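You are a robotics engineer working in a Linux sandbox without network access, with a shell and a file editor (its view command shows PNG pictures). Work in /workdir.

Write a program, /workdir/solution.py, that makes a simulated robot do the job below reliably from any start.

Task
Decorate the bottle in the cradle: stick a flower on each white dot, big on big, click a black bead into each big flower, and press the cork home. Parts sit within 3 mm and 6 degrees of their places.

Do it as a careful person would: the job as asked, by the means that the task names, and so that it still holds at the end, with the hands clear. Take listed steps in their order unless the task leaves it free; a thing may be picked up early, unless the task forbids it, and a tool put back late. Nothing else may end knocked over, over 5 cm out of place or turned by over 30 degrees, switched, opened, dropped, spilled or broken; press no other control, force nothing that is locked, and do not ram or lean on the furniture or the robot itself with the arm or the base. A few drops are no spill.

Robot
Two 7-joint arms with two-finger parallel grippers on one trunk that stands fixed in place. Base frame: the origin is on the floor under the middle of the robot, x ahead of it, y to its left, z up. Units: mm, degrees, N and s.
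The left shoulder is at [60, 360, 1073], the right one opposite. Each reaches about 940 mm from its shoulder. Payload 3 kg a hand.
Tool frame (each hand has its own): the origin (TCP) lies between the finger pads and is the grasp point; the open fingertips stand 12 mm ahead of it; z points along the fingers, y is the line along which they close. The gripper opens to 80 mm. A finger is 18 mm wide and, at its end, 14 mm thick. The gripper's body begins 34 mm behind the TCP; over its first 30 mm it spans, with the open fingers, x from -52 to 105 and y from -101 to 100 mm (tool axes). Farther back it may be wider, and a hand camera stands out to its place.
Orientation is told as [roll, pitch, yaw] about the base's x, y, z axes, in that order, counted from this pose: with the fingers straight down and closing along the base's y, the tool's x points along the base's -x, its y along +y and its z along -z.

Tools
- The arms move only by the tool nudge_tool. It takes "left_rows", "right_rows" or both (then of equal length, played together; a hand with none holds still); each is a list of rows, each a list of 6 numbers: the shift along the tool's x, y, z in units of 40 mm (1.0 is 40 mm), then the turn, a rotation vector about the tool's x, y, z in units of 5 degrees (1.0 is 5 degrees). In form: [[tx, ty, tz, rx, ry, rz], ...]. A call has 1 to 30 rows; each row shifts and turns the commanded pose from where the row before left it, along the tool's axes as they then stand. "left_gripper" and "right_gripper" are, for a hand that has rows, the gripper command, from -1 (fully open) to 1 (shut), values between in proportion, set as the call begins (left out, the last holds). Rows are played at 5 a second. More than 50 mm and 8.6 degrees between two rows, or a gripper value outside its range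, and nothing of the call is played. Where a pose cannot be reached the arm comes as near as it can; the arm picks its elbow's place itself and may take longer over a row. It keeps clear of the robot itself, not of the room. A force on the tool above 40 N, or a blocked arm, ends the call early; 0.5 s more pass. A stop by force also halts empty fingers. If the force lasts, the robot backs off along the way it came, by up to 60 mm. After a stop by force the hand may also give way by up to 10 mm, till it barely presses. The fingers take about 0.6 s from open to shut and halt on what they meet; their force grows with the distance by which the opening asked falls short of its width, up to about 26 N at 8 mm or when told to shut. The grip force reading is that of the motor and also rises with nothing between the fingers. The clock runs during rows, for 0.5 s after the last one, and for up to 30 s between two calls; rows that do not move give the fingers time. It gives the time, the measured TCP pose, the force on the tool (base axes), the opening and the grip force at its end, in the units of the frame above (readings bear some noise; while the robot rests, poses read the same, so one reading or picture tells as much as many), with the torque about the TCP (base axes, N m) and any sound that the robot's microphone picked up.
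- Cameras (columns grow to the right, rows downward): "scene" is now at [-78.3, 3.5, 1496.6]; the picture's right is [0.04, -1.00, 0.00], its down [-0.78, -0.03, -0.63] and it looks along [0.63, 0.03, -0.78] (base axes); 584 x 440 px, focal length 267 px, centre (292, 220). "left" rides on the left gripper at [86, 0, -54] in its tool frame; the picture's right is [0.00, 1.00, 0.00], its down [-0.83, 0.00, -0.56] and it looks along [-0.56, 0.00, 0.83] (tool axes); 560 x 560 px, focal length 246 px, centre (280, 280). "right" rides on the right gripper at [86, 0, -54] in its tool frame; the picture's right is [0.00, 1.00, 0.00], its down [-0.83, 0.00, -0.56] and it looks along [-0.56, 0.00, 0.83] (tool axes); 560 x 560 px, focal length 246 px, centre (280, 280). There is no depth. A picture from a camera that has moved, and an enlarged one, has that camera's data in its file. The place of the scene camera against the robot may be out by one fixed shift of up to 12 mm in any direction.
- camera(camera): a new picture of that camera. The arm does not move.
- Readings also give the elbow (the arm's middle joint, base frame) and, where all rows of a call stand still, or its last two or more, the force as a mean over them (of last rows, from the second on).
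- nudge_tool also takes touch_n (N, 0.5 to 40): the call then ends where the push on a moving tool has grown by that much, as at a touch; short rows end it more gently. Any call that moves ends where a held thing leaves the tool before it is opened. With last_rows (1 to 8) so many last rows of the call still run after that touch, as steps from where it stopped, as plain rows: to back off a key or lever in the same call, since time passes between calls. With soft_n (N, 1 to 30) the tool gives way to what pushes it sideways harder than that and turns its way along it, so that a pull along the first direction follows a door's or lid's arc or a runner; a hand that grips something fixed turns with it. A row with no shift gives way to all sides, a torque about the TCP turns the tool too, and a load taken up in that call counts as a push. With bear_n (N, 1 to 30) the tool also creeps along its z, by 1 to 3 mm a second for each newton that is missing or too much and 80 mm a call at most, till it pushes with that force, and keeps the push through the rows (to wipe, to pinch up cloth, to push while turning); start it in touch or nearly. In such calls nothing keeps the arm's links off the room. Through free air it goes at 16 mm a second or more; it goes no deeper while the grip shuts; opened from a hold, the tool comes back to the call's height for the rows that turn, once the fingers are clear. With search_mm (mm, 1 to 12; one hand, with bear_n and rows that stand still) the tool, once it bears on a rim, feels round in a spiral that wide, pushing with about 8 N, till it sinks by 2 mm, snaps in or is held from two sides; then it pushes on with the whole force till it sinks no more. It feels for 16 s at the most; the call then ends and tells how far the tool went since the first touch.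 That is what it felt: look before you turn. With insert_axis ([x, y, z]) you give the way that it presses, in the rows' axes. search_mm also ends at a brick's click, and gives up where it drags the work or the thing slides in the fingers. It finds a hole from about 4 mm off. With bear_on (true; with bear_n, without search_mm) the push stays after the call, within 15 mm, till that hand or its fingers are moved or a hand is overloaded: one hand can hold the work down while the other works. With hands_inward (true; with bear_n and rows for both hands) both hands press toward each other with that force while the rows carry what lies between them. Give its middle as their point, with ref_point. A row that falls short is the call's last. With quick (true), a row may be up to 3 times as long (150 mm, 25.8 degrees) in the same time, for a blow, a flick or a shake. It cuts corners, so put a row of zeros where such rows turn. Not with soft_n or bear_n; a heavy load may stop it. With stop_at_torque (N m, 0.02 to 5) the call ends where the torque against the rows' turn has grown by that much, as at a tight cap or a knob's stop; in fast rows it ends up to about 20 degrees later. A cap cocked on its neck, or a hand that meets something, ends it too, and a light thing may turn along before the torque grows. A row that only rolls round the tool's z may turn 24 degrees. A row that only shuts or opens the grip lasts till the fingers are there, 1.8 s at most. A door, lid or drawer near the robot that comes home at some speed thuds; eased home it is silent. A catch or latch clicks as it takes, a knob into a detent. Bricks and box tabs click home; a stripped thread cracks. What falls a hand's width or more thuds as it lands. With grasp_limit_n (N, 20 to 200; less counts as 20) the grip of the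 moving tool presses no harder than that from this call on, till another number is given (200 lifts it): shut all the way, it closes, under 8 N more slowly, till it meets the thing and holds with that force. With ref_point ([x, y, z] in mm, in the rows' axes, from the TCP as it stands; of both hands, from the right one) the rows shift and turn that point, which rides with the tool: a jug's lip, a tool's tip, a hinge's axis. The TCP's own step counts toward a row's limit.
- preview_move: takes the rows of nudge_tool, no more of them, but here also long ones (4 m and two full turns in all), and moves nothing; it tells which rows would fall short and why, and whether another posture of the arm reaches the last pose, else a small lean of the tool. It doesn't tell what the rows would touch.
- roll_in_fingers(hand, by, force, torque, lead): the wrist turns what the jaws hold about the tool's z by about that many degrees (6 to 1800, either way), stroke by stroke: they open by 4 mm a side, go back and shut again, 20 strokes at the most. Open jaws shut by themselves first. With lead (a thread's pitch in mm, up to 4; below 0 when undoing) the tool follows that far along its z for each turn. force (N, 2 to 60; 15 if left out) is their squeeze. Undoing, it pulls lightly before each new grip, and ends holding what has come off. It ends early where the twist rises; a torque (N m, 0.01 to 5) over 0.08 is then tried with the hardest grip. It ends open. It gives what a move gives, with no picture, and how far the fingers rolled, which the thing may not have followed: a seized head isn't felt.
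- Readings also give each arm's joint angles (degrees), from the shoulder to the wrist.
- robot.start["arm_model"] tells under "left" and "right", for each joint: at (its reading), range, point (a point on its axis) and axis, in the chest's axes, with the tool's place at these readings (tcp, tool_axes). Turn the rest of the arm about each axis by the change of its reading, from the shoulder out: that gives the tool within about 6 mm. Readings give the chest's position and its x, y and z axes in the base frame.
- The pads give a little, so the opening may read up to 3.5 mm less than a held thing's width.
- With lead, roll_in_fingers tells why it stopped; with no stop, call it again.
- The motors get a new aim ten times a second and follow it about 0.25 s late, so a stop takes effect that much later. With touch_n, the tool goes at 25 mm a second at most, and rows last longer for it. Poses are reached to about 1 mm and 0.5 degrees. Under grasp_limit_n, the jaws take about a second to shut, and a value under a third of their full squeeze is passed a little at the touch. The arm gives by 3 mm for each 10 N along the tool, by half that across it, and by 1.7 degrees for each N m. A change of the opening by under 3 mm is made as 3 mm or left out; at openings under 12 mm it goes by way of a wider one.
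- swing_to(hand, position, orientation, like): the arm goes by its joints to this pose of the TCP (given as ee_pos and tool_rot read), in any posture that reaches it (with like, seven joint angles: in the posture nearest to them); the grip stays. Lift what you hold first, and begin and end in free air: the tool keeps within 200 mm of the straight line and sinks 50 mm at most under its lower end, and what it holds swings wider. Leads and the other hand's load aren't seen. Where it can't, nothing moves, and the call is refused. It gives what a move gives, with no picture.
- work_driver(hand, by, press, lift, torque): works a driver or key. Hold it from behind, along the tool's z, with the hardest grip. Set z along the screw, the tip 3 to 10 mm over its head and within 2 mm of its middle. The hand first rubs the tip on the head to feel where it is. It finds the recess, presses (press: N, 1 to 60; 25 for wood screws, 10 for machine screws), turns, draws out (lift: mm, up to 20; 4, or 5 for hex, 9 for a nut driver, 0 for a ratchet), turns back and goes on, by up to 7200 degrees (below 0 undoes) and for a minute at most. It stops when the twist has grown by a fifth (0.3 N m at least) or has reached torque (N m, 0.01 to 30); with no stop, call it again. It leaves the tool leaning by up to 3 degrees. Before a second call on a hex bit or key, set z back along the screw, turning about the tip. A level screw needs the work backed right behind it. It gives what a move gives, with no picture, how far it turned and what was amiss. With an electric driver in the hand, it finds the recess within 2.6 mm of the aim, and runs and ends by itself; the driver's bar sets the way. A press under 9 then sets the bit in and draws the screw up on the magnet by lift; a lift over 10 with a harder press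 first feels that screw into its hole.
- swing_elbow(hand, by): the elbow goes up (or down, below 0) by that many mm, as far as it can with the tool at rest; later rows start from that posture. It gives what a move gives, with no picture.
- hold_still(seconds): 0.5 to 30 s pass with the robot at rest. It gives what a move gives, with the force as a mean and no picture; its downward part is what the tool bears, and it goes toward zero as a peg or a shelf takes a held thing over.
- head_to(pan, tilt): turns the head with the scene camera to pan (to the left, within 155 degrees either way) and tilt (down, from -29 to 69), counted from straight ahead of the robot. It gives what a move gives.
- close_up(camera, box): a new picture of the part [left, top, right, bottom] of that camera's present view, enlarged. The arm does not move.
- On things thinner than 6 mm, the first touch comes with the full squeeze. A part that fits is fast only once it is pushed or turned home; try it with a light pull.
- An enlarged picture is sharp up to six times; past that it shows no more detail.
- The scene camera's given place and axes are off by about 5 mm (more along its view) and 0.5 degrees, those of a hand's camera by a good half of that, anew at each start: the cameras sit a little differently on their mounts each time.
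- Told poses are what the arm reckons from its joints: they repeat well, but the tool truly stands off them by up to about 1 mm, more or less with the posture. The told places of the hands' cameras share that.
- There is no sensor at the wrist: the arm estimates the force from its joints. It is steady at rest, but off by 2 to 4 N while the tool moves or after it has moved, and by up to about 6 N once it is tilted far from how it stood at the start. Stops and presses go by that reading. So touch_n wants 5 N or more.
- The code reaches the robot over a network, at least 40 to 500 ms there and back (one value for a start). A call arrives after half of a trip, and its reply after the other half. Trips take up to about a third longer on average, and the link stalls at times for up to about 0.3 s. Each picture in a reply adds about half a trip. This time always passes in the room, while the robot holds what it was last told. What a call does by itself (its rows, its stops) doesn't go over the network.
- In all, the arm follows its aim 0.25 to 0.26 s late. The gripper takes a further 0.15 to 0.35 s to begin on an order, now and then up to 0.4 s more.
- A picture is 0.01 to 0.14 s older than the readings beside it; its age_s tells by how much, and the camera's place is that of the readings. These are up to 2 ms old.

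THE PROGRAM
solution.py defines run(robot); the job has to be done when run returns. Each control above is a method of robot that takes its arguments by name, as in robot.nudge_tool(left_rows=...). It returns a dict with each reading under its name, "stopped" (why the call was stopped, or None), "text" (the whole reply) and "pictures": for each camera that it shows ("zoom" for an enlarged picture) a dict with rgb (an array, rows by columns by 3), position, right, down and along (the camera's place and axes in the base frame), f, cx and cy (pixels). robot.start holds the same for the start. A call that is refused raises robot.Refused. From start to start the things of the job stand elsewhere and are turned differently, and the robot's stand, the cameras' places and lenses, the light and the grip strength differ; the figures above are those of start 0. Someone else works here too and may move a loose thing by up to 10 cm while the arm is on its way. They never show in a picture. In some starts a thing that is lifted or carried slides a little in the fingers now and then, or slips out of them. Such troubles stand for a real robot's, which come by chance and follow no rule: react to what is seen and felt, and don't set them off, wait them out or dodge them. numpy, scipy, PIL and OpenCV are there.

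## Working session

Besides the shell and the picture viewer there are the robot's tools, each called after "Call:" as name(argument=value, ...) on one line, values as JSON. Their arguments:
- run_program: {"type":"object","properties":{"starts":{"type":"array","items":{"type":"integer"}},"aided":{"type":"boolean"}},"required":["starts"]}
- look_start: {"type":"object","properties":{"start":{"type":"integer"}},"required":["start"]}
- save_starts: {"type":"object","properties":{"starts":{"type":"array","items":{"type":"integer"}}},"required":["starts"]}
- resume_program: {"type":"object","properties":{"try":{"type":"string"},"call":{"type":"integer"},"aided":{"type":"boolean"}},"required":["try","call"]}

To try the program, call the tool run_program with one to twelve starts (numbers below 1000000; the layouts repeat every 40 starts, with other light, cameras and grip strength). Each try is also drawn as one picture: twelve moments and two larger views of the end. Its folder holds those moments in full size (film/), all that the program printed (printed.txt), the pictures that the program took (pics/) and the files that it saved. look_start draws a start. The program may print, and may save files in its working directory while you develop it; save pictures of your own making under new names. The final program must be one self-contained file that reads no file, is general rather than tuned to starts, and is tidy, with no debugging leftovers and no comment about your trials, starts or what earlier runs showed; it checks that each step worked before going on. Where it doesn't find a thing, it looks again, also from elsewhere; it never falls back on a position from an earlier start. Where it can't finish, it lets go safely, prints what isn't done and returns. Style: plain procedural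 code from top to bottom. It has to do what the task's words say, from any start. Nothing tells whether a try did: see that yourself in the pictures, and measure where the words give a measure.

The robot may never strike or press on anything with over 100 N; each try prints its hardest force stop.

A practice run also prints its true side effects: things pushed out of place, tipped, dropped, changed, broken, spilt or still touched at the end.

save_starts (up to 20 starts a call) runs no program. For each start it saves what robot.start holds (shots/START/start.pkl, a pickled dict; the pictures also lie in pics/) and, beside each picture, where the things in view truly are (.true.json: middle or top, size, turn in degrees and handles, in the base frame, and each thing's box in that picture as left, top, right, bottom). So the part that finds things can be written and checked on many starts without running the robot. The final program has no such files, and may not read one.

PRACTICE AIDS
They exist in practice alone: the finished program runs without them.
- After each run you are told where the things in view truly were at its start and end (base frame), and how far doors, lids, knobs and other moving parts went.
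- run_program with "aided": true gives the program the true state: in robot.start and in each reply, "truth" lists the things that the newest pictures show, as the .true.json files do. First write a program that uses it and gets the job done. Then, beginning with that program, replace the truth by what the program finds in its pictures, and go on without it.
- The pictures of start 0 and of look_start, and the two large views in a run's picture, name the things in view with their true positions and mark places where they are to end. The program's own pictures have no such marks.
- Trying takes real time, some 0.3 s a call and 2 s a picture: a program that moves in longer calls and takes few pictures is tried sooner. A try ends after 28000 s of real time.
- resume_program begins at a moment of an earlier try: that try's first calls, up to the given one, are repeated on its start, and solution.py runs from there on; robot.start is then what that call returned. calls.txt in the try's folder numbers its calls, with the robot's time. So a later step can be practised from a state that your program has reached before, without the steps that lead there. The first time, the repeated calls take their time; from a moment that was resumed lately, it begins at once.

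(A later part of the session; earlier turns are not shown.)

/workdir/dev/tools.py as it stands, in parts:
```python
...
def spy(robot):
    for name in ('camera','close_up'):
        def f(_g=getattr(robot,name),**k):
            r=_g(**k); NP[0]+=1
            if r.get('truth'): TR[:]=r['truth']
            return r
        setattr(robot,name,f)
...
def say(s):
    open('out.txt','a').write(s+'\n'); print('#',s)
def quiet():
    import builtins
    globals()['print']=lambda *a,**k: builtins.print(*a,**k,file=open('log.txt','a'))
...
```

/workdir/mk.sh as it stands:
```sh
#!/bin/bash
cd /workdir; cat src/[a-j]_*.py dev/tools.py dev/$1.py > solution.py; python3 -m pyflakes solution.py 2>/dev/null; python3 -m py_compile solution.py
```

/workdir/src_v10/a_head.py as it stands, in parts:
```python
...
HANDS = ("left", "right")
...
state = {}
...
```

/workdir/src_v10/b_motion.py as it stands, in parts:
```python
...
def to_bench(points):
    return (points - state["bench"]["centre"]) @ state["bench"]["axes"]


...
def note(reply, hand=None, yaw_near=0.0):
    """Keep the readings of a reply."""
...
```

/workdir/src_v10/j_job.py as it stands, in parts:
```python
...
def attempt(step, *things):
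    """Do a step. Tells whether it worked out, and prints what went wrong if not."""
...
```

```bash
cd /workdir; ls runs/056_start64/pics | grep png | tr '\n' ' '; cat src/e_bottle.py; cat src/c_vision.py
```

```text
000_left.png 000_right.png 000_scene.png 006_scene.png 007_zoom.png 011_zoom.png 015_zoom.png 018_zoom.png 022_zoom.png 025_zoom.png 050_zoom.png 056_zoom.png 059_zoom.png 063_zoom.png 065_zoom.png 089_zoom.png 094_scene.png 095_zoom.png 099_zoom.png 103_zoom.png 107_zoom.png 110_zoom.png 112_zoom.png 136_zoom.png 142_zoom.png 145_zoom.png 149_zoom.png 151_zoom.png 172_zoom.png # ---------------------------------------------------------------- the bottle and the cameras

def blue_patches(view, least):
    red, green, blue = smooth_colours(view)
    mask = (blue > 1.6 * red + 12) & (blue > 1.2 * green)
    return blobs(cv2.morphologyEx(mask.astype(np.uint8), cv2.MORPH_CLOSE, np.ones((3, 3))), least)


def white_patches(view, patch):
    """The white patches that lie within a blue one."""
    red, _, blue = smooth_colours(view)
    body = filled(view, patch)
    white = body & (red > 0.72 * blue) & (blue > 0.8 * red) & (red > 0.5 * np.median(blue[body]))
    return blobs(white, max(6, len(patch) / 400))


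def dot_count(view, patch):
    """How many filled ellipses of white a blue patch has."""
    count = 0
    for spot in white_patches(view, patch):
        long, short = np.sqrt(np.linalg.eigvalsh(np.cov(spot.T)))[::-1]
        count += long < 3 * short and abs(len(spot) / (4 * np.pi * long * short) - 1) < 0.05
    return count


def fit_bottle(view, patch):
    """The level bottle that best fills a blue patch."""
    ray = rays_of(view, patch.mean(0))
    distance = view["f"] * np.sqrt(15000 / filled(view, patch).sum())
    guesses = [{"kind": "bottle", "centre": view["eye"] + ray * distance, "axes": turn(UP * yaw)}
               for yaw in range(0, 360, 45)]
    fits = [fit_shape(guess, [outline_of(view, patch)], (500,) * 3, (0.01, 0.01, 500), soft=2)
            for guess in guesses]
    return min(fits, key=lambda fit: fit["misfit"])


def find_bottle():
    """Look round with the head for the blue bottle that has white dots."""
    robot = state["robot"]
    pan, tilt = robot.start["head pan, tilt"]
    for aim in [None, (pan - 20, tilt), (pan + 20, tilt), (0, 35), (0, 65), (-45, 50), (45, 50)]:
        if aim:
            robot.head_to(pan=aim[0], tilt=aim[1])
        scene = picture("scene")
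        size = scene["rgb"].shape[1::-1]
        for patch in blue_patches(scene, 80)[:5]:
            view = enlarged("scene", patch.mean(0), 0.7 * np.ptp(patch, axis=0).max(), size)
            for body in blue_patches(view, 3000)[:2]:
                if dot_count(view, body) >= 3:
                    bottle = fit_bottle(view, body)
                    if bottle["misfit"] < 4:
                        return bottle
    raise Trouble("the bottle with the white dots was not found")


def dots_in(view, patch, height):
    """Centre and radius of each white dot that a view shows, on a level plane."""
    red = smooth_colours(view)[0]
    dots = []
    for spot in white_patches(view, patch):
        points = on_level(view, spot, height)
        radius = np.sqrt(2 * points[:, :2].var(0).sum())
        if 4 < radius < 14:
            centre, radius, seen = find_circle(view, red, points.mean(0), radius, 2.5)
            if seen > 0.7:
                dots.append((centre, radius))
    return dots


def paint_level(across):
    """The height of the bottle's rounded top, so far from its middle line."""
    return 22.4 * (1 - np.abs(across / 50) ** 3.5) ** (1 / 3.5)


def on_paint(points):
    """The places on the bottle's top that lie under or over these points."""
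    bottle = state["bottle"]
    across = ((points - bottle["centre"]) @ bottle["axes"][:, 1]).clip(-45, 45)
    return points * [1, 1, 0] + np.multiply.outer(bottle["centre"][2] + paint_level(across), UP)


def paint_plan(view, bottle):
    """The paint on the bottle's top, drawn to scale from a view, and how much of it shows."""
    top = np.dstack([PLAN_U, PLAN_V, paint_level(PLAN_V)]) @ bottle["axes"].T + bottle["centre"]
    pixels = pixels_of(view, top)
    hidden = hidden_by_hand(view).copy()
    for part in fitted():
        hidden |= filled(view, pixels_of(view, points_of(part)), 2.5 * scale_at(view, part["centre"]))
    red, green, blue = [sample(colour, pixels) for colour in true_colours(view)]
    shows = ((sample(hidden.astype(np.float32), pixels) == 0) & (red < 1.5 * blue + 10)
             & ((pixels > 2) & (pixels < len(hidden) - 2)).all(2)
             & ((top - view["eye"]) @ view["axes"][:, 2] > 20))
    paint = np.clip((green + 2) / (blue + 2), 0.3, 1.1)
    return paint, cv2.erode(shows.astype(np.float32), np.ones((5, 5)))


def by_its_paint(bottle, view):
    """The bottle, shifted and turned till its paint lies where the view shows it."""
    def detail(image, shows, blur):
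        fine, coarse = [cv2.GaussianBlur(image * shows, (0, 0), width)
                        / (cv2.GaussianBlur(shows, (0, 0), width) + 1e-4) for width in (blur, 4 * blur)]
        return (fine - coarse) / (np.std((fine - coarse)[shows > 0]) + 1e-6)

    for blur in (6, 6, 3, 3, 1.5, 1.5, 1.5):
        paint, shows = paint_plan(view, bottle)
        if shows.mean() < 0.05:
            raise Trouble("the paint of the bottle is not in sight")
        now, bare = detail(paint, shows, blur), detail(state["paint"], shows, blur)
        along_v, along_u = np.gradient((now + bare) / 2, PLAN_V[:, 0], PLAN_U[0])
        around = np.radians(PLAN_U * along_v - PLAN_V * along_u)
        slopes = np.dstack([along_u, along_v, around])[shows > 0]
        errors = (bare - now)[shows > 0]
        u, v, yaw = np.linalg.solve(slopes.T @ slopes + np.eye(3), slopes.T @ errors)
        bottle = dict(bottle, centre=bottle["centre"] + bottle["axes"] @ [u, v, 0],
                      axes=turn(UP * yaw) @ bottle["axes"])
    return dict(bottle, match=np.mean((now * bare)[shows > 0]))


def notch_pixels(view):
    """The two black notches between the shut finger pads, or None."""
    shade = cv2.GaussianBlur(np.log(view["rgb"].mean(2) + 6), (0, 0), 3)
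    pits = np.minimum(*[cv2.morphologyEx(shade, cv2.MORPH_BLACKHAT, np.ones(size))
                        for size in ((1, 25), (25, 1))])
    spots = blobs(pits > max(0.2, 0.4 * pits.max()), 12)
    spots = [(spot.mean(0), sample(pits, spot.mean(0)[None, None])[0, 0]) for spot in spots]
    expected = pixels_of(view, view["pose"][:3] + PAD_NOTCHES @ axes_of(view["pose"]).T)
    apart = expected[1, 1] - expected[0, 1]
    pairs = [(depth_a * depth_b, np.array([a, b])) for a, depth_a in spots for b, depth_b in spots
             if abs(a[0] - b[0]) < 8 and 0.82 < (b[1] - a[1]) / apart < 1.25]
    return max(pairs, key=lambda pair: pair[0])[1] if pairs else None


def calibration_views(hand):
    """Views of the bottle from above and from well-spread sides."""
    views = []
    for aside in (0, 38, 38, 38):
        sights = [view["axes"][:, 2] for view in views] or [-UP]
        if face(hand, from_bench(UP * BOTTLE_TOP), 230, sights, aside):
            views.append(close_up(hand, from_bench([0, 0, 0]), 135))
    return views


def feel_height(hand):
    """The height of the dots by a light touch on the bottle, or None; pictures tell it less well."""
    above = on_paint(from_bench([14, 0, 0])) + 7 * UP
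    depth = press(hand, above, -UP, 10, 0.5, None)
    print('   felt', depth, above.round(1))  # DEV
    return None if depth is None or depth > 16 else above[2] - depth - 0.4


def calibrate(hand):
    """Find how the hand's camera truly sits, and with it the bottle and its dots."""
    arm = state[hand]
    arm["mount"] = np.zeros(9)
    views = calibration_views(hand)
    if len(views) < 2:
        return False
    set_opening(hand, 0)
    shut = enlarged(hand, [280, 380], 55)
    notches = notch_pixels(shut)
    views = [view for view in views if blue_patches(view, 3000)]
    patches = [blue_patches(view, 3000)[0] for view in views]
    if len(views) < 2:
        return False
    offset = np.mean([view["pose"][:3] + axes_of(view["pose"]) @ CAMERA_PLACE - view["eye"]
                      for view in views + [shut]], 0)

    outlines = [outline_of(view, patch) for view, patch in zip(views, patches)]
    bottle = fit_shape(state["bench"], outlines)
    print(hand, 'rough', bottle["centre"].round(1), bottle["misfit"])  # DEV
    if bottle["misfit"] > 5:
        return False
    state["bench"] = state["bottle"] = bottle
    felt = feel_height(hand)
    height = felt or bottle["centre"][2] + BOTTLE_TOP
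    dots, sightings = [], []
    for view, patch in zip(views, patches):
        for centre, radius in dots_in(view, patch, height):
            near = [k for k, dot in enumerate(dots) if np.linalg.norm(dot[0] - centre) < 16]
            if not near:
                dots.append((centre, radius))
            sightings.append((view, pixels_of(view, centre), near[0] if near else len(dots) - 1))

    def residuals(x):
        mount = np.r_[x[:6], offset]
        centres = np.c_[x[7:].reshape(-1, 2), np.full(len(dots), x[6])]
        errors = [(pixels_of(remounted(view, mount), centres[k]) - pixel) / scale_at(view, centres[k])
                  for view, pixel, k in sightings]
        if notches is not None:
            marks = shut["pose"][:3] + PAD_NOTCHES @ axes_of(shut["pose"]).T
            errors += list(3 * (pixels_of(remounted(shut, mount), marks) - notches)
                           / scale_at(shut, marks[0]))
        return np.r_[np.ravel(errors), x[:3] / 30, x[3:6], 4 * bool(felt) * (x[6] - height)]

    if len(sightings) < 8:
        return False
    x = np.r_[np.zeros(6), height, np.ravel([dot[0][:2] for dot in dots])]
    x = least_squares(residuals, x, loss="soft_l1", f_scale=0.5).x
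    if np.median(np.abs(residuals(x))) > 0.6:
        return False
    arm["mount"] = np.r_[x[:6], offset]
    outlines = [dict(line, view=remounted(line["view"], arm["mount"])) for line in outlines]
    bottle["centre"][2] = x[6] - BOTTLE_TOP
    bottle = fit_shape(bottle, outlines, (50, 50, 0.01))
    print(hand, 'misfit', bottle["misfit"])  # DEV
    if bottle["misfit"] > 1.5:
        return False
    state["bench"] = state["bottle"] = arm["bench"] = bottle
    arm["dots"] = [{"centre": np.r_[x[7 + 2 * k:9 + 2 * k], x[6]], "radius": dot[1]}
                   for k, dot in enumerate(dots) if sum(s[2] == k for s in sightings) >= 2]
    white = np.median([view["rgb"][int(pixel[1]), int(pixel[0])] for view, pixel, _ in sightings], 0)
    arm["white"] = white / white[1]
    say('%s felt %s bench %s' % (hand, felt and round(felt - 22, 1), bottle["centre"].round(1)))  # DEV
    print(hand, 'mount', arm["mount"].round(2), 'res %.2f' % np.median(np.abs(residuals(x))), 'n', len(sightings), notches is not None, 'bench', arm["bench"]["centre"].round(1), 'yaw %.2f' % np.degrees(np.arctan2(*arm["bench"]["axes"][1::-1, 0])), 'misfit %.2f' % arm["bench"]["misfit"])  # DEV
    return True


# ---------------------------------------------------------------- pictures

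def as_view(picture, camera):
    """A picture with the place and axes of its camera, corrected by the calibration."""
    axes = np.array([picture["right"], picture["down"], picture["along"]]).T
    view = {"rgb": picture["rgb"], "f": picture["f"], "mid": np.r_[picture["cx"], picture["cy"]],
            "eye": np.array(picture["position"]), "axes": axes, "camera": camera}
    if camera in HANDS:
        view.update(pose=state[camera]["pose"], opening=state[camera]["opening"])
        view = remounted(view, state[camera]["mount"])
    return view


def remounted(view, mount):
    """The view after a shift and a turn of its camera on the mount, and a shift in the room."""
    eye = view["eye"] + view["axes"] @ mount[:3] + mount[6:]
    return dict(view, eye=eye, axes=view["axes"] @ turn(mount[3:6]))


def pixels_of(view, points):
    seen = (points - view["eye"]) @ view["axes"]
    return view["mid"] + view["f"] * seen[..., :2] / seen[..., 2:]


def rays_of(view, pixels):
    flat = (np.asarray(pixels, float) - view["mid"]) / view["f"]
    return np.concatenate([flat, np.ones_like(flat[..., :1])], -1) @ view["axes"].T


def on_level(view, pixels, height):
    """Where the pixels lie on a level plane."""
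    rays = rays_of(view, pixels)
    return view["eye"] + rays * (height - view["eye"][2]) / rays[..., 2:]


def scale_at(view, point):
    """Pixels for each mm at a point."""
    return view["f"] / ((point - view["eye"]) @ view["axes"][:, 2])


def picture(camera):
    return as_view(state["robot"].camera(camera=camera)["pictures"][camera], camera)


def enlarged(camera, middle, half, size=(560, 560)):
    """An enlarged picture of a square about a pixel."""
    half = int(np.clip(half, size[0] / 12 + 1, min(size) / 2))
    left, top = np.clip(np.round(middle).astype(int) - half, 0, np.array(size) - 2 * half).tolist()
    reply = state["robot"].close_up(camera=camera, box=[left, top, left + 2 * half, top + 2 * half])
    return as_view(reply["pictures"]["zoom"], camera)


def close_up(hand, point, radius):
    """An enlarged picture, from the hand's camera, of what lies within a radius of a point."""
    arm = state[hand]
    tool = axes_of(arm["pose"])
    axes = np.c_[[0, 1, 0], np.cross(CAMERA_SIGHT, [0, 1, 0]), CAMERA_SIGHT]
    lens = state["robot"].start["pictures"][hand]
    view = remounted({"eye": arm["pose"][:3] + tool @ CAMERA_PLACE, "axes": tool @ axes,
                      "f": lens["f"], "mid": np.r_[lens["cx"], lens["cy"]]}, arm["mount"])
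    return enlarged(hand, pixels_of(view, point), 1.1 * radius * scale_at(view, point))


def face(hand, point, distance, sights=(-UP,), aside=0):
    """Bring the hand's camera to face a point, looking so many degrees aside of the sights."""
    aim = CAMERA_PLACE + CAMERA_SIGHT * distance
    poses = np.array([pose_with(point, aim, 0, pitch, yaw)
                      for pitch in range(-30, 46, 15) for yaw in range(-240, 241, 20)])
    poses = poses[clearance(poses, 80, obstacles()) > 20]
    if not len(poses):
        return False
    apart = np.min([angle_between(axes_of(poses) @ CAMERA_SIGHT, sight) for sight in sights], 0)
    hidden = screened(point + revolved([(9, 3)], 6), carried(poses, CAMERA_PLACE[None])).mean(1)
    cost = strain(hand, poses) + effort(hand, poses) + np.abs(apart - aside) / 12 + 3 * hidden
    make_room_for(hand)
    return any(travel(hand, poses[k], 80) for k in cheapest(cost, 15))


def smooth_colours(view, blur=1.0):
    """Red, green and blue of a picture, with the grain taken out."""
    return cv2.GaussianBlur(view["rgb"].astype(np.float32), (0, 0), blur).transpose(2, 0, 1)


def blobs(mask, least):
    """The connected patches of a mask, largest first, each as an array of pixels."""
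    _, labels, stats, _ = cv2.connectedComponentsWithStats(mask.astype(np.uint8))
    order = [k for k in 1 + np.argsort(-stats[1:, 4]) if stats[k, 4] >= least]
    return [np.argwhere(labels == k)[:, ::-1] + 0.5 for k in order[:60]]


def filled(view, pixels, grow=0):
    """A mask of the hull round these pixels, grown by so many pixels."""
    mask = np.zeros(view["rgb"].shape[:2], np.uint8)
    hull = cv2.convexHull(np.clip(pixels, -5000, 5000).astype(np.int32))
    cv2.fillConvexPoly(mask, hull, 1)
    if grow >= 1:
        cv2.polylines(mask, [hull], True, 1, int(2 * grow))
    return mask > 0


def sample(image, pixels):
    grid = (pixels - 0.5).astype(np.float32)
    return cv2.remap(image, grid[..., 0], grid[..., 1], cv2.INTER_LINEAR,
                     borderMode=cv2.BORDER_REPLICATE)


def find_circle(view, image, centre, radius, reach, surface=np.asarray):
    """The rim of a disc, level or laid on a surface, that is brighter than its surroundings.

    Gives its centre, its radius and the share of the rim that was seen.
    """
    angles = np.linspace(0, 2 * np.pi, 60, endpoint=False)
    spokes = np.c_[np.cos(angles), np.sin(angles)]
    oval = np.c_[np.cos(2 * angles), np.sin(2 * angles)]
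    for reach in (reach, reach / 2, reach / 4):
        radii = np.linspace(radius - reach, radius + reach, 61)
        flat = spokes[:, None] * radii[:, None]
        shades = sample(image, pixels_of(view, surface(centre + flat @ np.eye(2, 3))))
        drops = cv2.GaussianBlur(-np.gradient(shades, axis=1), (0, 1), 2)
        rim = flat[np.arange(len(flat)), drops.argmax(1)]
        fit = least_squares(lambda x: np.linalg.norm(rim - x[:2], axis=1) - x[2] - oval @ x[3:],
                            [0, 0, radius, 0, 0], loss="cauchy", f_scale=reach / 10)
        centre, radius = centre + np.r_[fit.x[:2], 0], fit.x[2]
    limit = 0.1 + 0.6 / scale_at(view, centre)
    return centre, radius, np.mean((np.abs(fit.fun) < limit) & (drops.max(1) > 0))
```

View /workdir/runs/056_start64/film.png

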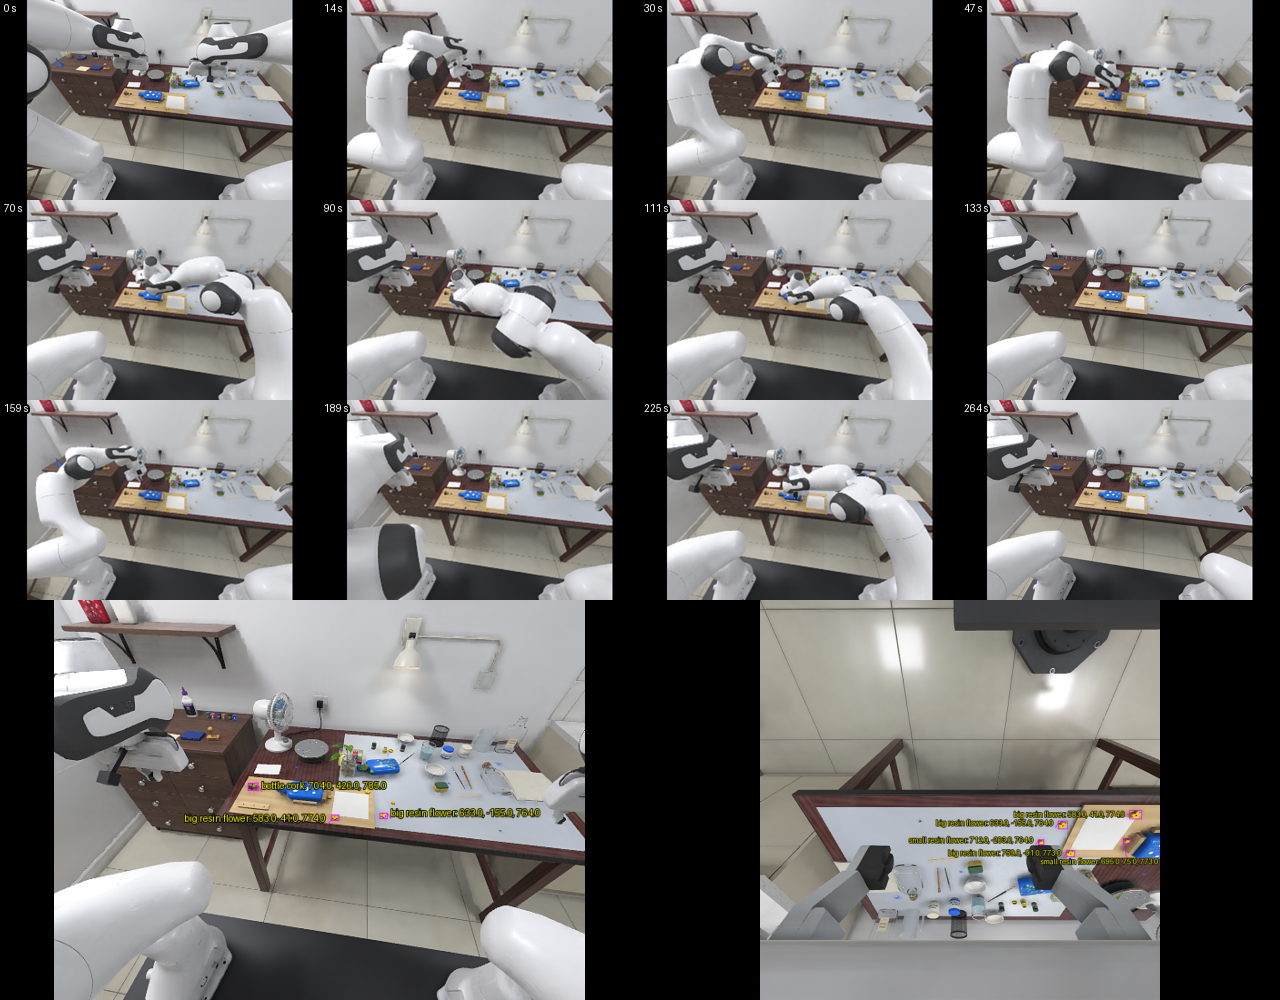

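```bash
cd /workdir; python3 - <<'E'
from PIL import Image
d='runs/056_start64/pics/'
fs=['050','056','059','063','089','172']
ims=[Image.open(d+f+'_zoom.png').resize((520,520)) for f in fs]
m=Image.new('RGB',(1560,1040))
for k,i in enumerate(ims): m.paste(i,((k%3)*520,(k//3)*520))
m.save('/tmp/m.png')
E
sed -n 60,92p runs/056_start64/calls.txt | cut -c1-220; cat runs/056_start64/pics/089_zoom.json
```

```text
60 105.4 s nudge_tool
61 107.1 s nudge_tool
62 108.8 s nudge_tool
63 110.5 s nudge_tool
64 112.3 s nudge_tool
65 114.0 s nudge_tool
66 115.4 s hold_still
67 118.1 s nudge_tool
68 119.8 s nudge_tool
69 120.7 s preview_move
70 122.6 s nudge_tool
71 123.0 s close_up
72 123.6 s preview_move
73 130.1 s nudge_tool
74 132.6 s nudge_tool
75 133.0 s camera
76 133.6 s close_up
77 134.5 s preview_move
78 138.5 s nudge_tool
79 139.9 s nudge_tool
80 140.3 s close_up
81 141.0 s preview_move
82 146.0 s nudge_tool
83 146.5 s close_up
84 147.1 s preview_move
85 150.4 s nudge_tool
86 150.8 s close_up
87 151.4 s preview_move
88 154.2 s nudge_tool
89 154.5 s close_up
90 157.2 s nudge_tool
91 157.6 s close_up
92 158.9 s preview_move
{"position": [713.4, 219.4, 1041.2], "right": [0.6381, -0.77, -0.0021], "down": [-0.7681, -0.6366, 0.0686], "along": [-0.0541, -0.0421, -0.9977], "f": 428.7, "cx": 280.0, "cy": 288.7, "age_s": 0.049}
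```

View /tmp/m.png

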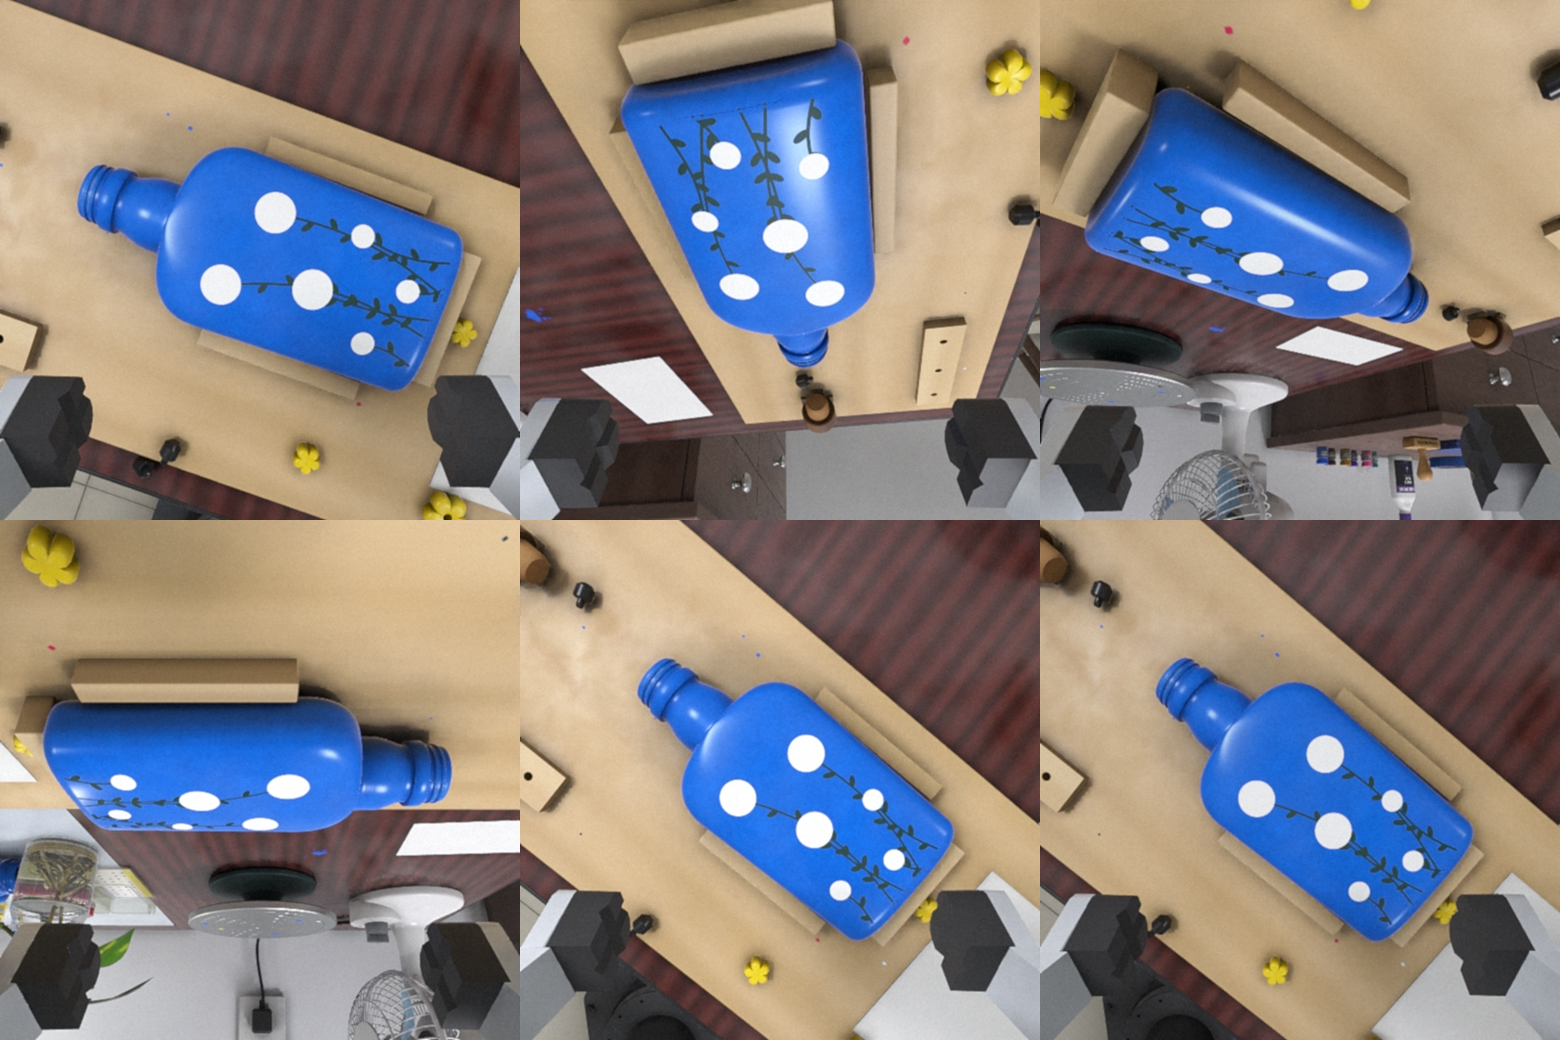

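```bash
cd /workdir; cat dev/tools.py; cat dev/ex23.py; cat > dev/ex27.py <<'E'
def run(robot):
    spy(robot); quiet()
    state.clear()
    state.update({"robot": robot, "loose": [], "passed over": [], "seats": [], "snapped": False})
    for hand in HANDS:
        state[hand] = {"pose": np.zeros(6), "mount": np.zeros(9), "held": None}
    note(robot.start); attempt(prepare)
    for hand in HANDS:
        if 'dots' in state[hand]:
            say(hand+' '+str([(to_bench(d['centre']).round(1).tolist(),round(float(d['radius']),1)) for d in state[hand]['dots']]))
E
./mk.sh ex27
```

```text
import pickle, time
T0=time.time(); PAINT=[]; REL=[]; TR=[]; NP=[0]; EV=[]; WHY=[]
TN={'big resin flower':'big','small resin flower':'small','centre bead':'bead','bottle cork':'cork','stem-painted bottle':'bottle','flower project board':'board'}
def spy(robot):
    for name in ('camera','close_up'):
        def f(_g=getattr(robot,name),**k):
            r=_g(**k); NP[0]+=1
            if r.get('truth'): TR[:]=r['truth']
            return r
        setattr(robot,name,f)
def true_near(kind,c):
    T=[t for t in TR if FAMILY.get(TN.get(t['name']),TN.get(t['name']))==FAMILY.get(kind,kind)]
    return min(T,key=lambda t:np.linalg.norm(np.array(t['centre'])-c)) if T else None
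def truth(kind,c):
    t=true_near(kind,c)
    if t: print('   TRUE',kind,((np.array(t['centre'])-c)@state['bench']['axes']).round(1),'tilt',t['tilt'],'yaw',t['yaw'])
def log(tag,part,plan=None,was=None,now=None,**k):
    s='  %s p%d %s %s tilt %.0f m %.2f'%(tag,NP[0],part['kind'],to_bench(part['centre']).round().astype(int),tilt_of(part),part.get('match',0))
    t=true_near(part['kind'],part['centre'])
    if plan:
        s='  %s %s %s op %d cost %.1f c %s'%(tag,plan['hand'],plan['pose'].round().astype(int),plan['opening'],plan['cost'],in_hand(part,plan['pose'])['centre'].round(1))
    elif t: s+=' err %s tt %d'%((part['centre']-part['axes'][:,2]*{'bead':2,'cork':8}.get(part['kind'],0)-t['centre']).round(1),t['tilt'])
    if was: s+=' c %s d %s dang %.1f'%(now['centre'].round(1),(now['centre']-was['centre']).round(1),angle_between(now['axes'][:,2],was['axes'][:,2]))
    print(s,*['%s %s'%kv for kv in k.items()])
def heard(r):
    for line in r['text'].splitlines():
        if line.startswith('heard'): print('   SOUND',line[:100],r.get('heard'))
    if r['stopped'] and 'as much as was asked' not in r['stopped']: print('   STOP',r['stopped'])
def dump(tag,view,**k):
    v={a:b for a,b in view.items() if a not in ('flower','bead','cork','hidden','rgb','rims')}
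    v['png']=cv2.imencode('.png',view['rgb'])[1]
    pickle.dump(dict(view=v,white=state[view['camera']]['white'],truth=list(TR),bench=state['bench'],**k),open('d_%03d_%s.pkl'%(NP[0],tag),'wb'))
def final_truth():
    T=[(TN.get(t['name']),t) for t in TR]
    b=[t for n,t in T if n=='bottle']
    if not b: return
    A=turn(UP*(b[0]['yaw']-90)); c=np.array(b[0]['centre'])
    D=np.array([(-14.3,-21.6),(31.8,-7.5),(-0.3,23.3),(66.6,-25.7),(46.6,27.3),(79.1,8.4)])
    out=[]
    for n,t in T:
        p=(np.array(t['centre'])-c)@A
        if n=='cork': out.append('cork %s t%d y%d'%(p.round(1),t['tilt'],(t['yaw']-b[0]['yaw'])%360))
        elif n in('big','small','bead'): out.append('%s %.1f z%.0f t%d'%(n[:2],np.linalg.norm(D-p[:2],axis=1).min(),p[2],t['tilt']))
    say('FINAL '+', '.join(out))
def say(s):
    open('out.txt','a').write(s+'\n'); print('#',s)
def quiet():
    import builtins
    globals()['print']=lambda *a,**k: builtins.print(*a,**k,file=open('log.txt','a'))
def true_rel(part):
    f=true_near(part['kind'],part['centre']); b=true_near('bottle',part['centre'])
    if not f or not b: return np.full(3,np.nan)
    A=turn(UP*(b['yaw']-90))
    return state['bench']['axes']@((np.array(f['centre'])-b['centre'])@A)
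robot_like=[9.5,-4,7,119,0,65,16]
def tilt_test():
    robot=state['robot']; h='left'
    def parse(tr):
        T=[(TN.get(t['name']),t) for t in tr]
        return [t for n,t in T if n=='bottle'][0],[(n,np.array(t['centre'])) for n,t in T if n in('big','small')]
    b,F=parse(TR); A=turn(UP*(b['yaw']-90)); c=np.array(b['centre'])
    for s in HANDS: attempt(park,s)
    before=[(n,(p-c)@A) for n,p in F]
    pivot=c+A@[102,0,-15]; grip=c+A@[-84,0,0]; v=A[:,1]
    yaw=b['yaw']-90; base=axes_of([0,0,0,0,0,yaw])
    def pose(t):
        a=angles_of(turn(v*(t*0.5-10))@base); return np.r_[pivot+turn(v*t)@(grip-pivot)+UP*0.2*t,a]
    robot.swing_to(hand=h,position=shifted(pose(0),UP*220)[:3].tolist(),orientation=pose(0)[3:].tolist(),like=robot_like); note(robot.hold_still(seconds=0.5))
    go(h,[shifted(pose(0),UP*180)],opening=60); go(h,[shifted(pose(0),UP*40)]); go(h,[pose(0)],step=8)
    play(h,[STILL]*6,opening=0)
    print(state[h]['opening'],state[h]['pose'].round(),pose(0).round())
    for t in range(10,61,10):
        st=go(h,[pose(t-5),pose(t)],step=5); print(t,st,state[h]['opening'],state[h]['pose'].round(),pose(t).round(),state[h]['force'])
    robot.hold_still(seconds=3)
    tl=[t['tilt'] for t in robot.camera(camera='scene')['truth'] if TN.get(t['name']) in('bottle','big','small')]
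    st2=go(h,[pose(t) for t in range(55,-1,-5)],step=10)
    set_opening(h,60); rise(h,120)
    go(h,[pose_with(c,CAMERA_PLACE+CAMERA_SIGHT*230,0,-30,yaw)],opening=80)
    b,F=parse(robot.camera(camera=h)['truth']); A=turn(UP*(b['yaw']-90)); c=np.array(b['centre'])
    after=np.array([(p-c)@A for n,p in F]).reshape(-1,3)
    say('TILT %s %s %s '%(st,st2,tl)+', '.join('%s v%.0f %s'%(n,p[1],'HELD' if np.linalg.norm(after-p,axis=1).min(initial=99)<3.5 else 'fell') for n,p in before if p[2]>20))
real_run=run
def run(robot):
    spy(robot); quiet()
    real_run(robot)
    say('HOME %s tries %s real %d'%(''.join(str(int(s['home'])) for s in state['seats']),[s['tries'] for s in state['seats']],time.time()-T0))
    final_truth()
    attempt(tilt_test)
```

Call:
run_program(starts=[64], aided=true)

```text
start 64: the program ran to its end; ended at 121 s after 70 calls; force stops 0; side effects: none; picture: runs/057_start64/film.png
truly, at the start (base frame, mm): big resin flower middle [633.0, -155.0, 764.0], turned -21.0 degrees; big resin flower middle [583.0, 41.0, 774.0], turned -173.0 degrees; big resin flower middle [759.0, -91.0, 773.0], turned 60.0 degrees; small resin flower middle [587.0, 136.0, 773.0], turned -96.0 degrees; small resin flower middle [695.0, 75.0, 773.0], turned -150.0 degrees; small resin flower middle [712.0, -203.0, 764.0], turned 95.0 degrees; centre bead middle [562.0, 222.0, 775.0], turned -149.0 degrees; centre bead middle [710.0, 387.0, 775.0], turned -125.0 degrees; centre bead middle [543.0, 230.0, 768.0], turned 129.0 degrees; bottle cork middle [704.0, 426.0, 785.0], turned -180.0 degrees; stem-painted bottle middle [700.0, 207.0, 791.0], turned 0.0 degrees; flower project board middle [670.0, 180.0, 776.0], turned -90.0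 degrees
truly, at the end (base frame, mm): big resin flower middle [633.0, -155.0, 764.0], turned -21.0 degrees; big resin flower middle [583.0, 41.0, 774.0], turned -173.0 degrees; big resin flower middle [759.0, -91.0, 773.0], turned 60.0 degrees; small resin flower middle [587.0, 136.0, 773.0], turned -96.0 degrees; small resin flower middle [695.0, 75.0, 773.0], turned -150.0 degrees; small resin flower middle [712.0, -203.0, 764.0], turned 95.0 degrees; centre bead middle [561.0, 219.0, 775.0], turned -99.0 degrees; centre bead middle [711.0, 384.0, 775.0], turned -74.0 degrees; centre bead middle [543.0, 230.0, 768.0], turned 129.0 degrees; bottle cork middle [704.0, 426.0, 785.0], turned -179.0 degrees; stem-painted bottle middle [700.0, 207.0, 791.0], turned 0.0 degrees; flower project board middle [670.0, 180.0, 776.0], turned -90.0 degrees; money plant middle [911.0, -6.0, 842.0], turned -90.0 degrees; plant jar middle [897.0, 7.0, 804.0], turned -90.0 degrees; test card middle [870.0, 410.0, 760.0], turned -85.0 degrees; banding wheel plate middle [1020.0, 210.0, 809.0], turned to -0.0 degrees (shut 0.0, open 180.0)
truly, parts that move: banding wheel plate turns from 0 (shut) to 180 (open) degrees: -0 at the start, -0 to -0 on the way, -0 at the end
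```

```bash
cd /workdir; cat runs/057_start64/out.txt; grep -v "push" runs/057_start64/log.txt | cut -c1-220; cat src/d_shapes.py | sed -n 1,91p; grep -n "def follow" -A22 src/*.py
```

```text
left felt 790.5 bench [699.5 208.3 790.5]
right felt 790.6 bench [700.  208.7 790.6]
! prepare: the dot is not where it was
left [([32.7, -8.6, 21.9], 10.5), ([-13.5, -22.1, 21.9], 10.4), ([0.7, 22.6, 21.9], 10.4), ([79.8, 7.2, 21.9], 6.0), ([67.1, -26.6, 21.9], 6.0), ([47.5, 26.3, 21.9], 6.0)]
right [([0.5, 22.2, 22.0], 10.6), ([32.4, -8.6, 22.0], 10.7), ([-13.5, -22.6, 22.0], 10.6), ([47.7, 26.1, 22.0], 6.1), ([79.5, 7.5, 22.0], 6.2), ([67.6, -26.5, 22.0], 6.1), ([0.6, 21.6, 22.0], 9.3)]
   parked left [ -6 -51 -14 152 -11  78 -13]
   parked right [  1 -52 -20 152 -16  80  -8]
left rough [699.5 205.3 794.3] 3.4729620278206994
   press pose [ 699.5  191.3  836.7    0.    -0.  -102. ]
   give [-0.9  0.8 -4.6] reached [696.6 191.9 824.9] [-0.3  0.2  8.6]
   felt 10.818760665596756 [699.5 191.3 823.7]
left misfit 0.6710973270908213
# left felt 790.5 bench [699.5 208.3 790.5]
left mount [ 0.33 -4.44 -4.83  0.29 -0.06  0.    0.17  0.11 -0.12] res 0.06 n 21 True bench [699.5 208.3 790.5] yaw -90.18 misfit 0.67
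   parked left [-21 -50  -2 152  -2  77 -22]
    x right None [671 197 952   0  30 200] [686 132 933   0 -15  80] [  37   47    9   75  -31   34 -136] right hand would fall short: row 3, 4 (row 3: the arm is stretched; short by 2.0 mm and 4.0 degrees; another postu
    x right 0 [671 197 952   0  30 200] [686 132 933   0 -15  80] [  37   47    9   75  -31   34 -136] right hand would fall short: row 2, 3, 4, 5 (row 2: the arm is stretched; short by 1.0 mm and 7.0 degrees; another po
right rough [700.2 208.2 786.1] 1.4371257273496045
    x right None [594 208 909   0 -30   0] [702 195 845   0  30 216] [ 82  53 -42  85  13  34  49] right hand would fall short: row 5, 6, 7 (row 5: the arm is stretched; short by 9.0 mm and 14.0 degrees; another posture 
    x right 0 [594 208 909   0 -30   0] [702 195 845   0  30 216] [ 82  53 -42  85  13  34  49] right hand would fall short: row 7, 8, 9, 10, 11, 12 (row 7: the arm is stretched; short by 13.0 mm and 20.0 degrees; anothe
   press pose [701.8 195.2 831.4   0.   30.  216. ]
   give [-0.9 -0.8 -6.9] reached [701.6 194.3 827.9] [-0.6 -0.7  9.5]
   felt 2.515264491807102 [700.4 194.2 815.5]
right misfit 0.9411376666524248
# right felt 790.6 bench [700.  208.7 790.6]
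right mount [ 0.08  3.78  0.59 -0.06 -0.07  0.   -0.45 -0.2   0.88] res 0.13 n 24 True bench [700.  208.7 790.6] yaw -89.82 misfit 0.94
   dot [0.6 0.4 0. ] 10.7 1.0
   dot [0.8 0.4 0. ] 10.8 1.0
   dot [1.3 0.4 0. ] 10.7 0.98
the dot is not where it was
# ! prepare: the dot is not where it was
# left [([32.7, -8.6, 21.9], 10.5), ([-13.5, -22.1, 21.9], 10.4), ([0.7, 22.6, 21.9], 10.4), ([79.8, 7.2, 21.9], 6.0), ([67.1, -26.6, 21.9], 6.0), ([47.5, 26.3, 21.9], 6.0)]
# right [([0.5, 22.2, 22.0], 10.6), ([32.4, -8.6, 22.0], 10.7), ([-13.5, -22.6, 22.0], 10.6), ([47.7, 26.1, 22.0], 6.1), ([79.5, 7.5, 22.0], 6.2), ([67.6, -26.5, 22.0], 6.1), ([0.6, 21.6, 22.0], 9.3)]
# ---------------------------------------------------------------- shapes

def revolved(profile, count=24):
    """Points round the z axis for a profile of (radius, z)."""
    angles = np.linspace(0, 2 * np.pi, count, endpoint=False)
    return np.array([[r * np.cos(a), r * np.sin(a), z] for r, z in profile for a in angles])


def flower_shape(spread, length, width):
    """Five oval petals with rounded tops, the first one along x."""
    profile = [(0.92, -4.5), (1, -2), (0.99, 2.1), (0.86, 3.6), (0.55, 4.5)]
    petal = revolved(profile) * [length, width, 1] + [spread, 0, 0]
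    petal = np.vstack([petal, revolved([(2, -4.5), (2, 4.5)], 10)])
    return [petal @ turn(UP * 72 * k).T for k in range(5)]


def bottle_shape():
    """The flat bottle on its side, in the bench frame."""
    rings = [(-52, 22, 18), (-48, 34, 20), (-38, 46.5, 22), (-24, 51.5, 22), (94, 47.5, 22),
             (100, 45, 20), (102.5, 40, 16)]
    angles = np.linspace(0, 2 * np.pi, 40, endpoint=False)
    across, high = [np.sign(w) * np.abs(w) ** 0.5 for w in (np.cos(angles), np.sin(angles))]
    body = [np.c_[np.full(len(angles), u), across * v, high * z] for u, v, z in rings]
    neck = revolved([(13.5, -102), (15, -100), (17.5, -86)])[:, [2, 0, 1]]
    return [np.vstack(body), neck]


# A shape is a list of convex pieces. A part has its origin in the middle of the band where it
# is gripped, and goes in along its -z.
HEADS = {"bead": [(5.35, -3.9), (5.8, -3.3), (5.8, 3.5), (3.4, 6)],
         "cork": [(14.5, -9.5), (15.9, -8.5), (15.9, 7.5), (13.8, 9.5)]}
SHAPES = {
    "big": flower_shape(8.7, 5.25, 5.45),
    "small": flower_shape(5.35, 3.65, 3.55),
    "bead": [revolved(HEADS["bead"]), revolved([(1.5, -9.9), (2.25, -8.6), (2.25, -3)])],
    "cork": [revolved(HEADS["cork"]), revolved([(8.5, -25.5), (10.5, -23), (10.5, -9)])],
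    "bottle": bottle_shape()}
COMPASS = np.array([[np.cos(a), np.sin(a)] for a in np.arange(48) * np.pi / 24])


def points_of(part):
    return np.vstack(SHAPES[part["kind"]]) @ part["axes"].T + part["centre"]


def radius_of(part):
    return SHAPES[part["kind"]][0][:, 0].max()


def thickness_of(part):
    return np.ptp(np.vstack(SHAPES[part["kind"]]), axis=0).min()


def top_of(part):
    return part["centre"] + part["axes"][:, 2] * SHAPES[part["kind"]][0][:, 2].max()


def tilt_of(part):
    return angle_between(part["axes"][:, 2], UP)


def outline_of(view, pixels):
    """How far a patch of pixels reaches in each direction of the picture."""
    hull = cv2.convexHull(pixels.astype(np.float32))[:, 0]
    ends = hull[(hull @ COMPASS.T).argmax(0)]
    inside = ((ends > 2) & (ends < np.array(view["rgb"].shape[1::-1]) - 2)).all(1)
    return {"view": view, "reach": (ends * COMPASS).sum(1) + 0.3, "use": inside}


def fit_shape(part, outlines, shift=(50, 50, 50), twist=(0.01, 0.01, 90), soft=1):
    """Move a part till it fills its outlines.

    `shift` and `twist` tell how far it may be off along and about each axis of the room.
    The result has a "misfit" in mm.
    """
    def moved(x):
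        return dict(part, centre=part["centre"] + x[:3], axes=turn(x[3:]) @ part["axes"])

    def misses(x):
        points = points_of(moved(x))
        return np.concatenate([
            line["use"] * ((pixels_of(line["view"], points) @ COMPASS.T).max(0) - line["reach"])
            / scale_at(line["view"], part["centre"]) for line in outlines])

    def residuals(x):
        errors = misses(x)
        return np.r_[errors / (1 + (errors / soft) ** 2) ** 0.25, x / np.r_[shift, twist]]

    x = least_squares(residuals, np.full(6, 0.01), x_scale=[1, 1, 1, 5, 5, 5], max_nfev=30).x
    return dict(moved(x), misfit=np.abs(misses(x)).mean())


src/b_motion.py:348:def follow(bottle):
src/b_motion.py-349-    """Carry the seats and the parts in them along to where the bottle now lies."""
src/b_motion.py-350-    old, state["bottle"] = state["bottle"], bottle
src/b_motion.py-351-    change = bottle["axes"] @ old["axes"].T
src/b_motion.py-352-    for thing in state["seats"] + fitted():
src/b_motion.py-353-        thing["centre"] = bottle["centre"] + change @ (thing["centre"] - old["centre"])
src/b_motion.py-354-        thing["axes"] = change @ thing["axes"]
src/b_motion.py-355-
src/b_motion.py-356-
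src/b_motion.py-357-def make_room_for(hand):
src/b_motion.py-358-    """Park the other hand, and go by this one's own measure of the bench."""
src/b_motion.py-359-    park(other_hand(hand))
src/b_motion.py-360-    state["busy"] = hand
src/b_motion.py-361-    own = state[hand].get("bench", state["bench"])
src/b_motion.py-362-    shift = own["centre"] - state["bench"]["centre"]
src/b_motion.py-363-    follow(dict(state["bottle"], centre=state["bottle"]["centre"] + shift))
src/b_motion.py-364-    state["bench"] = own
src/b_motion.py-365-
src/b_motion.py-366-
```

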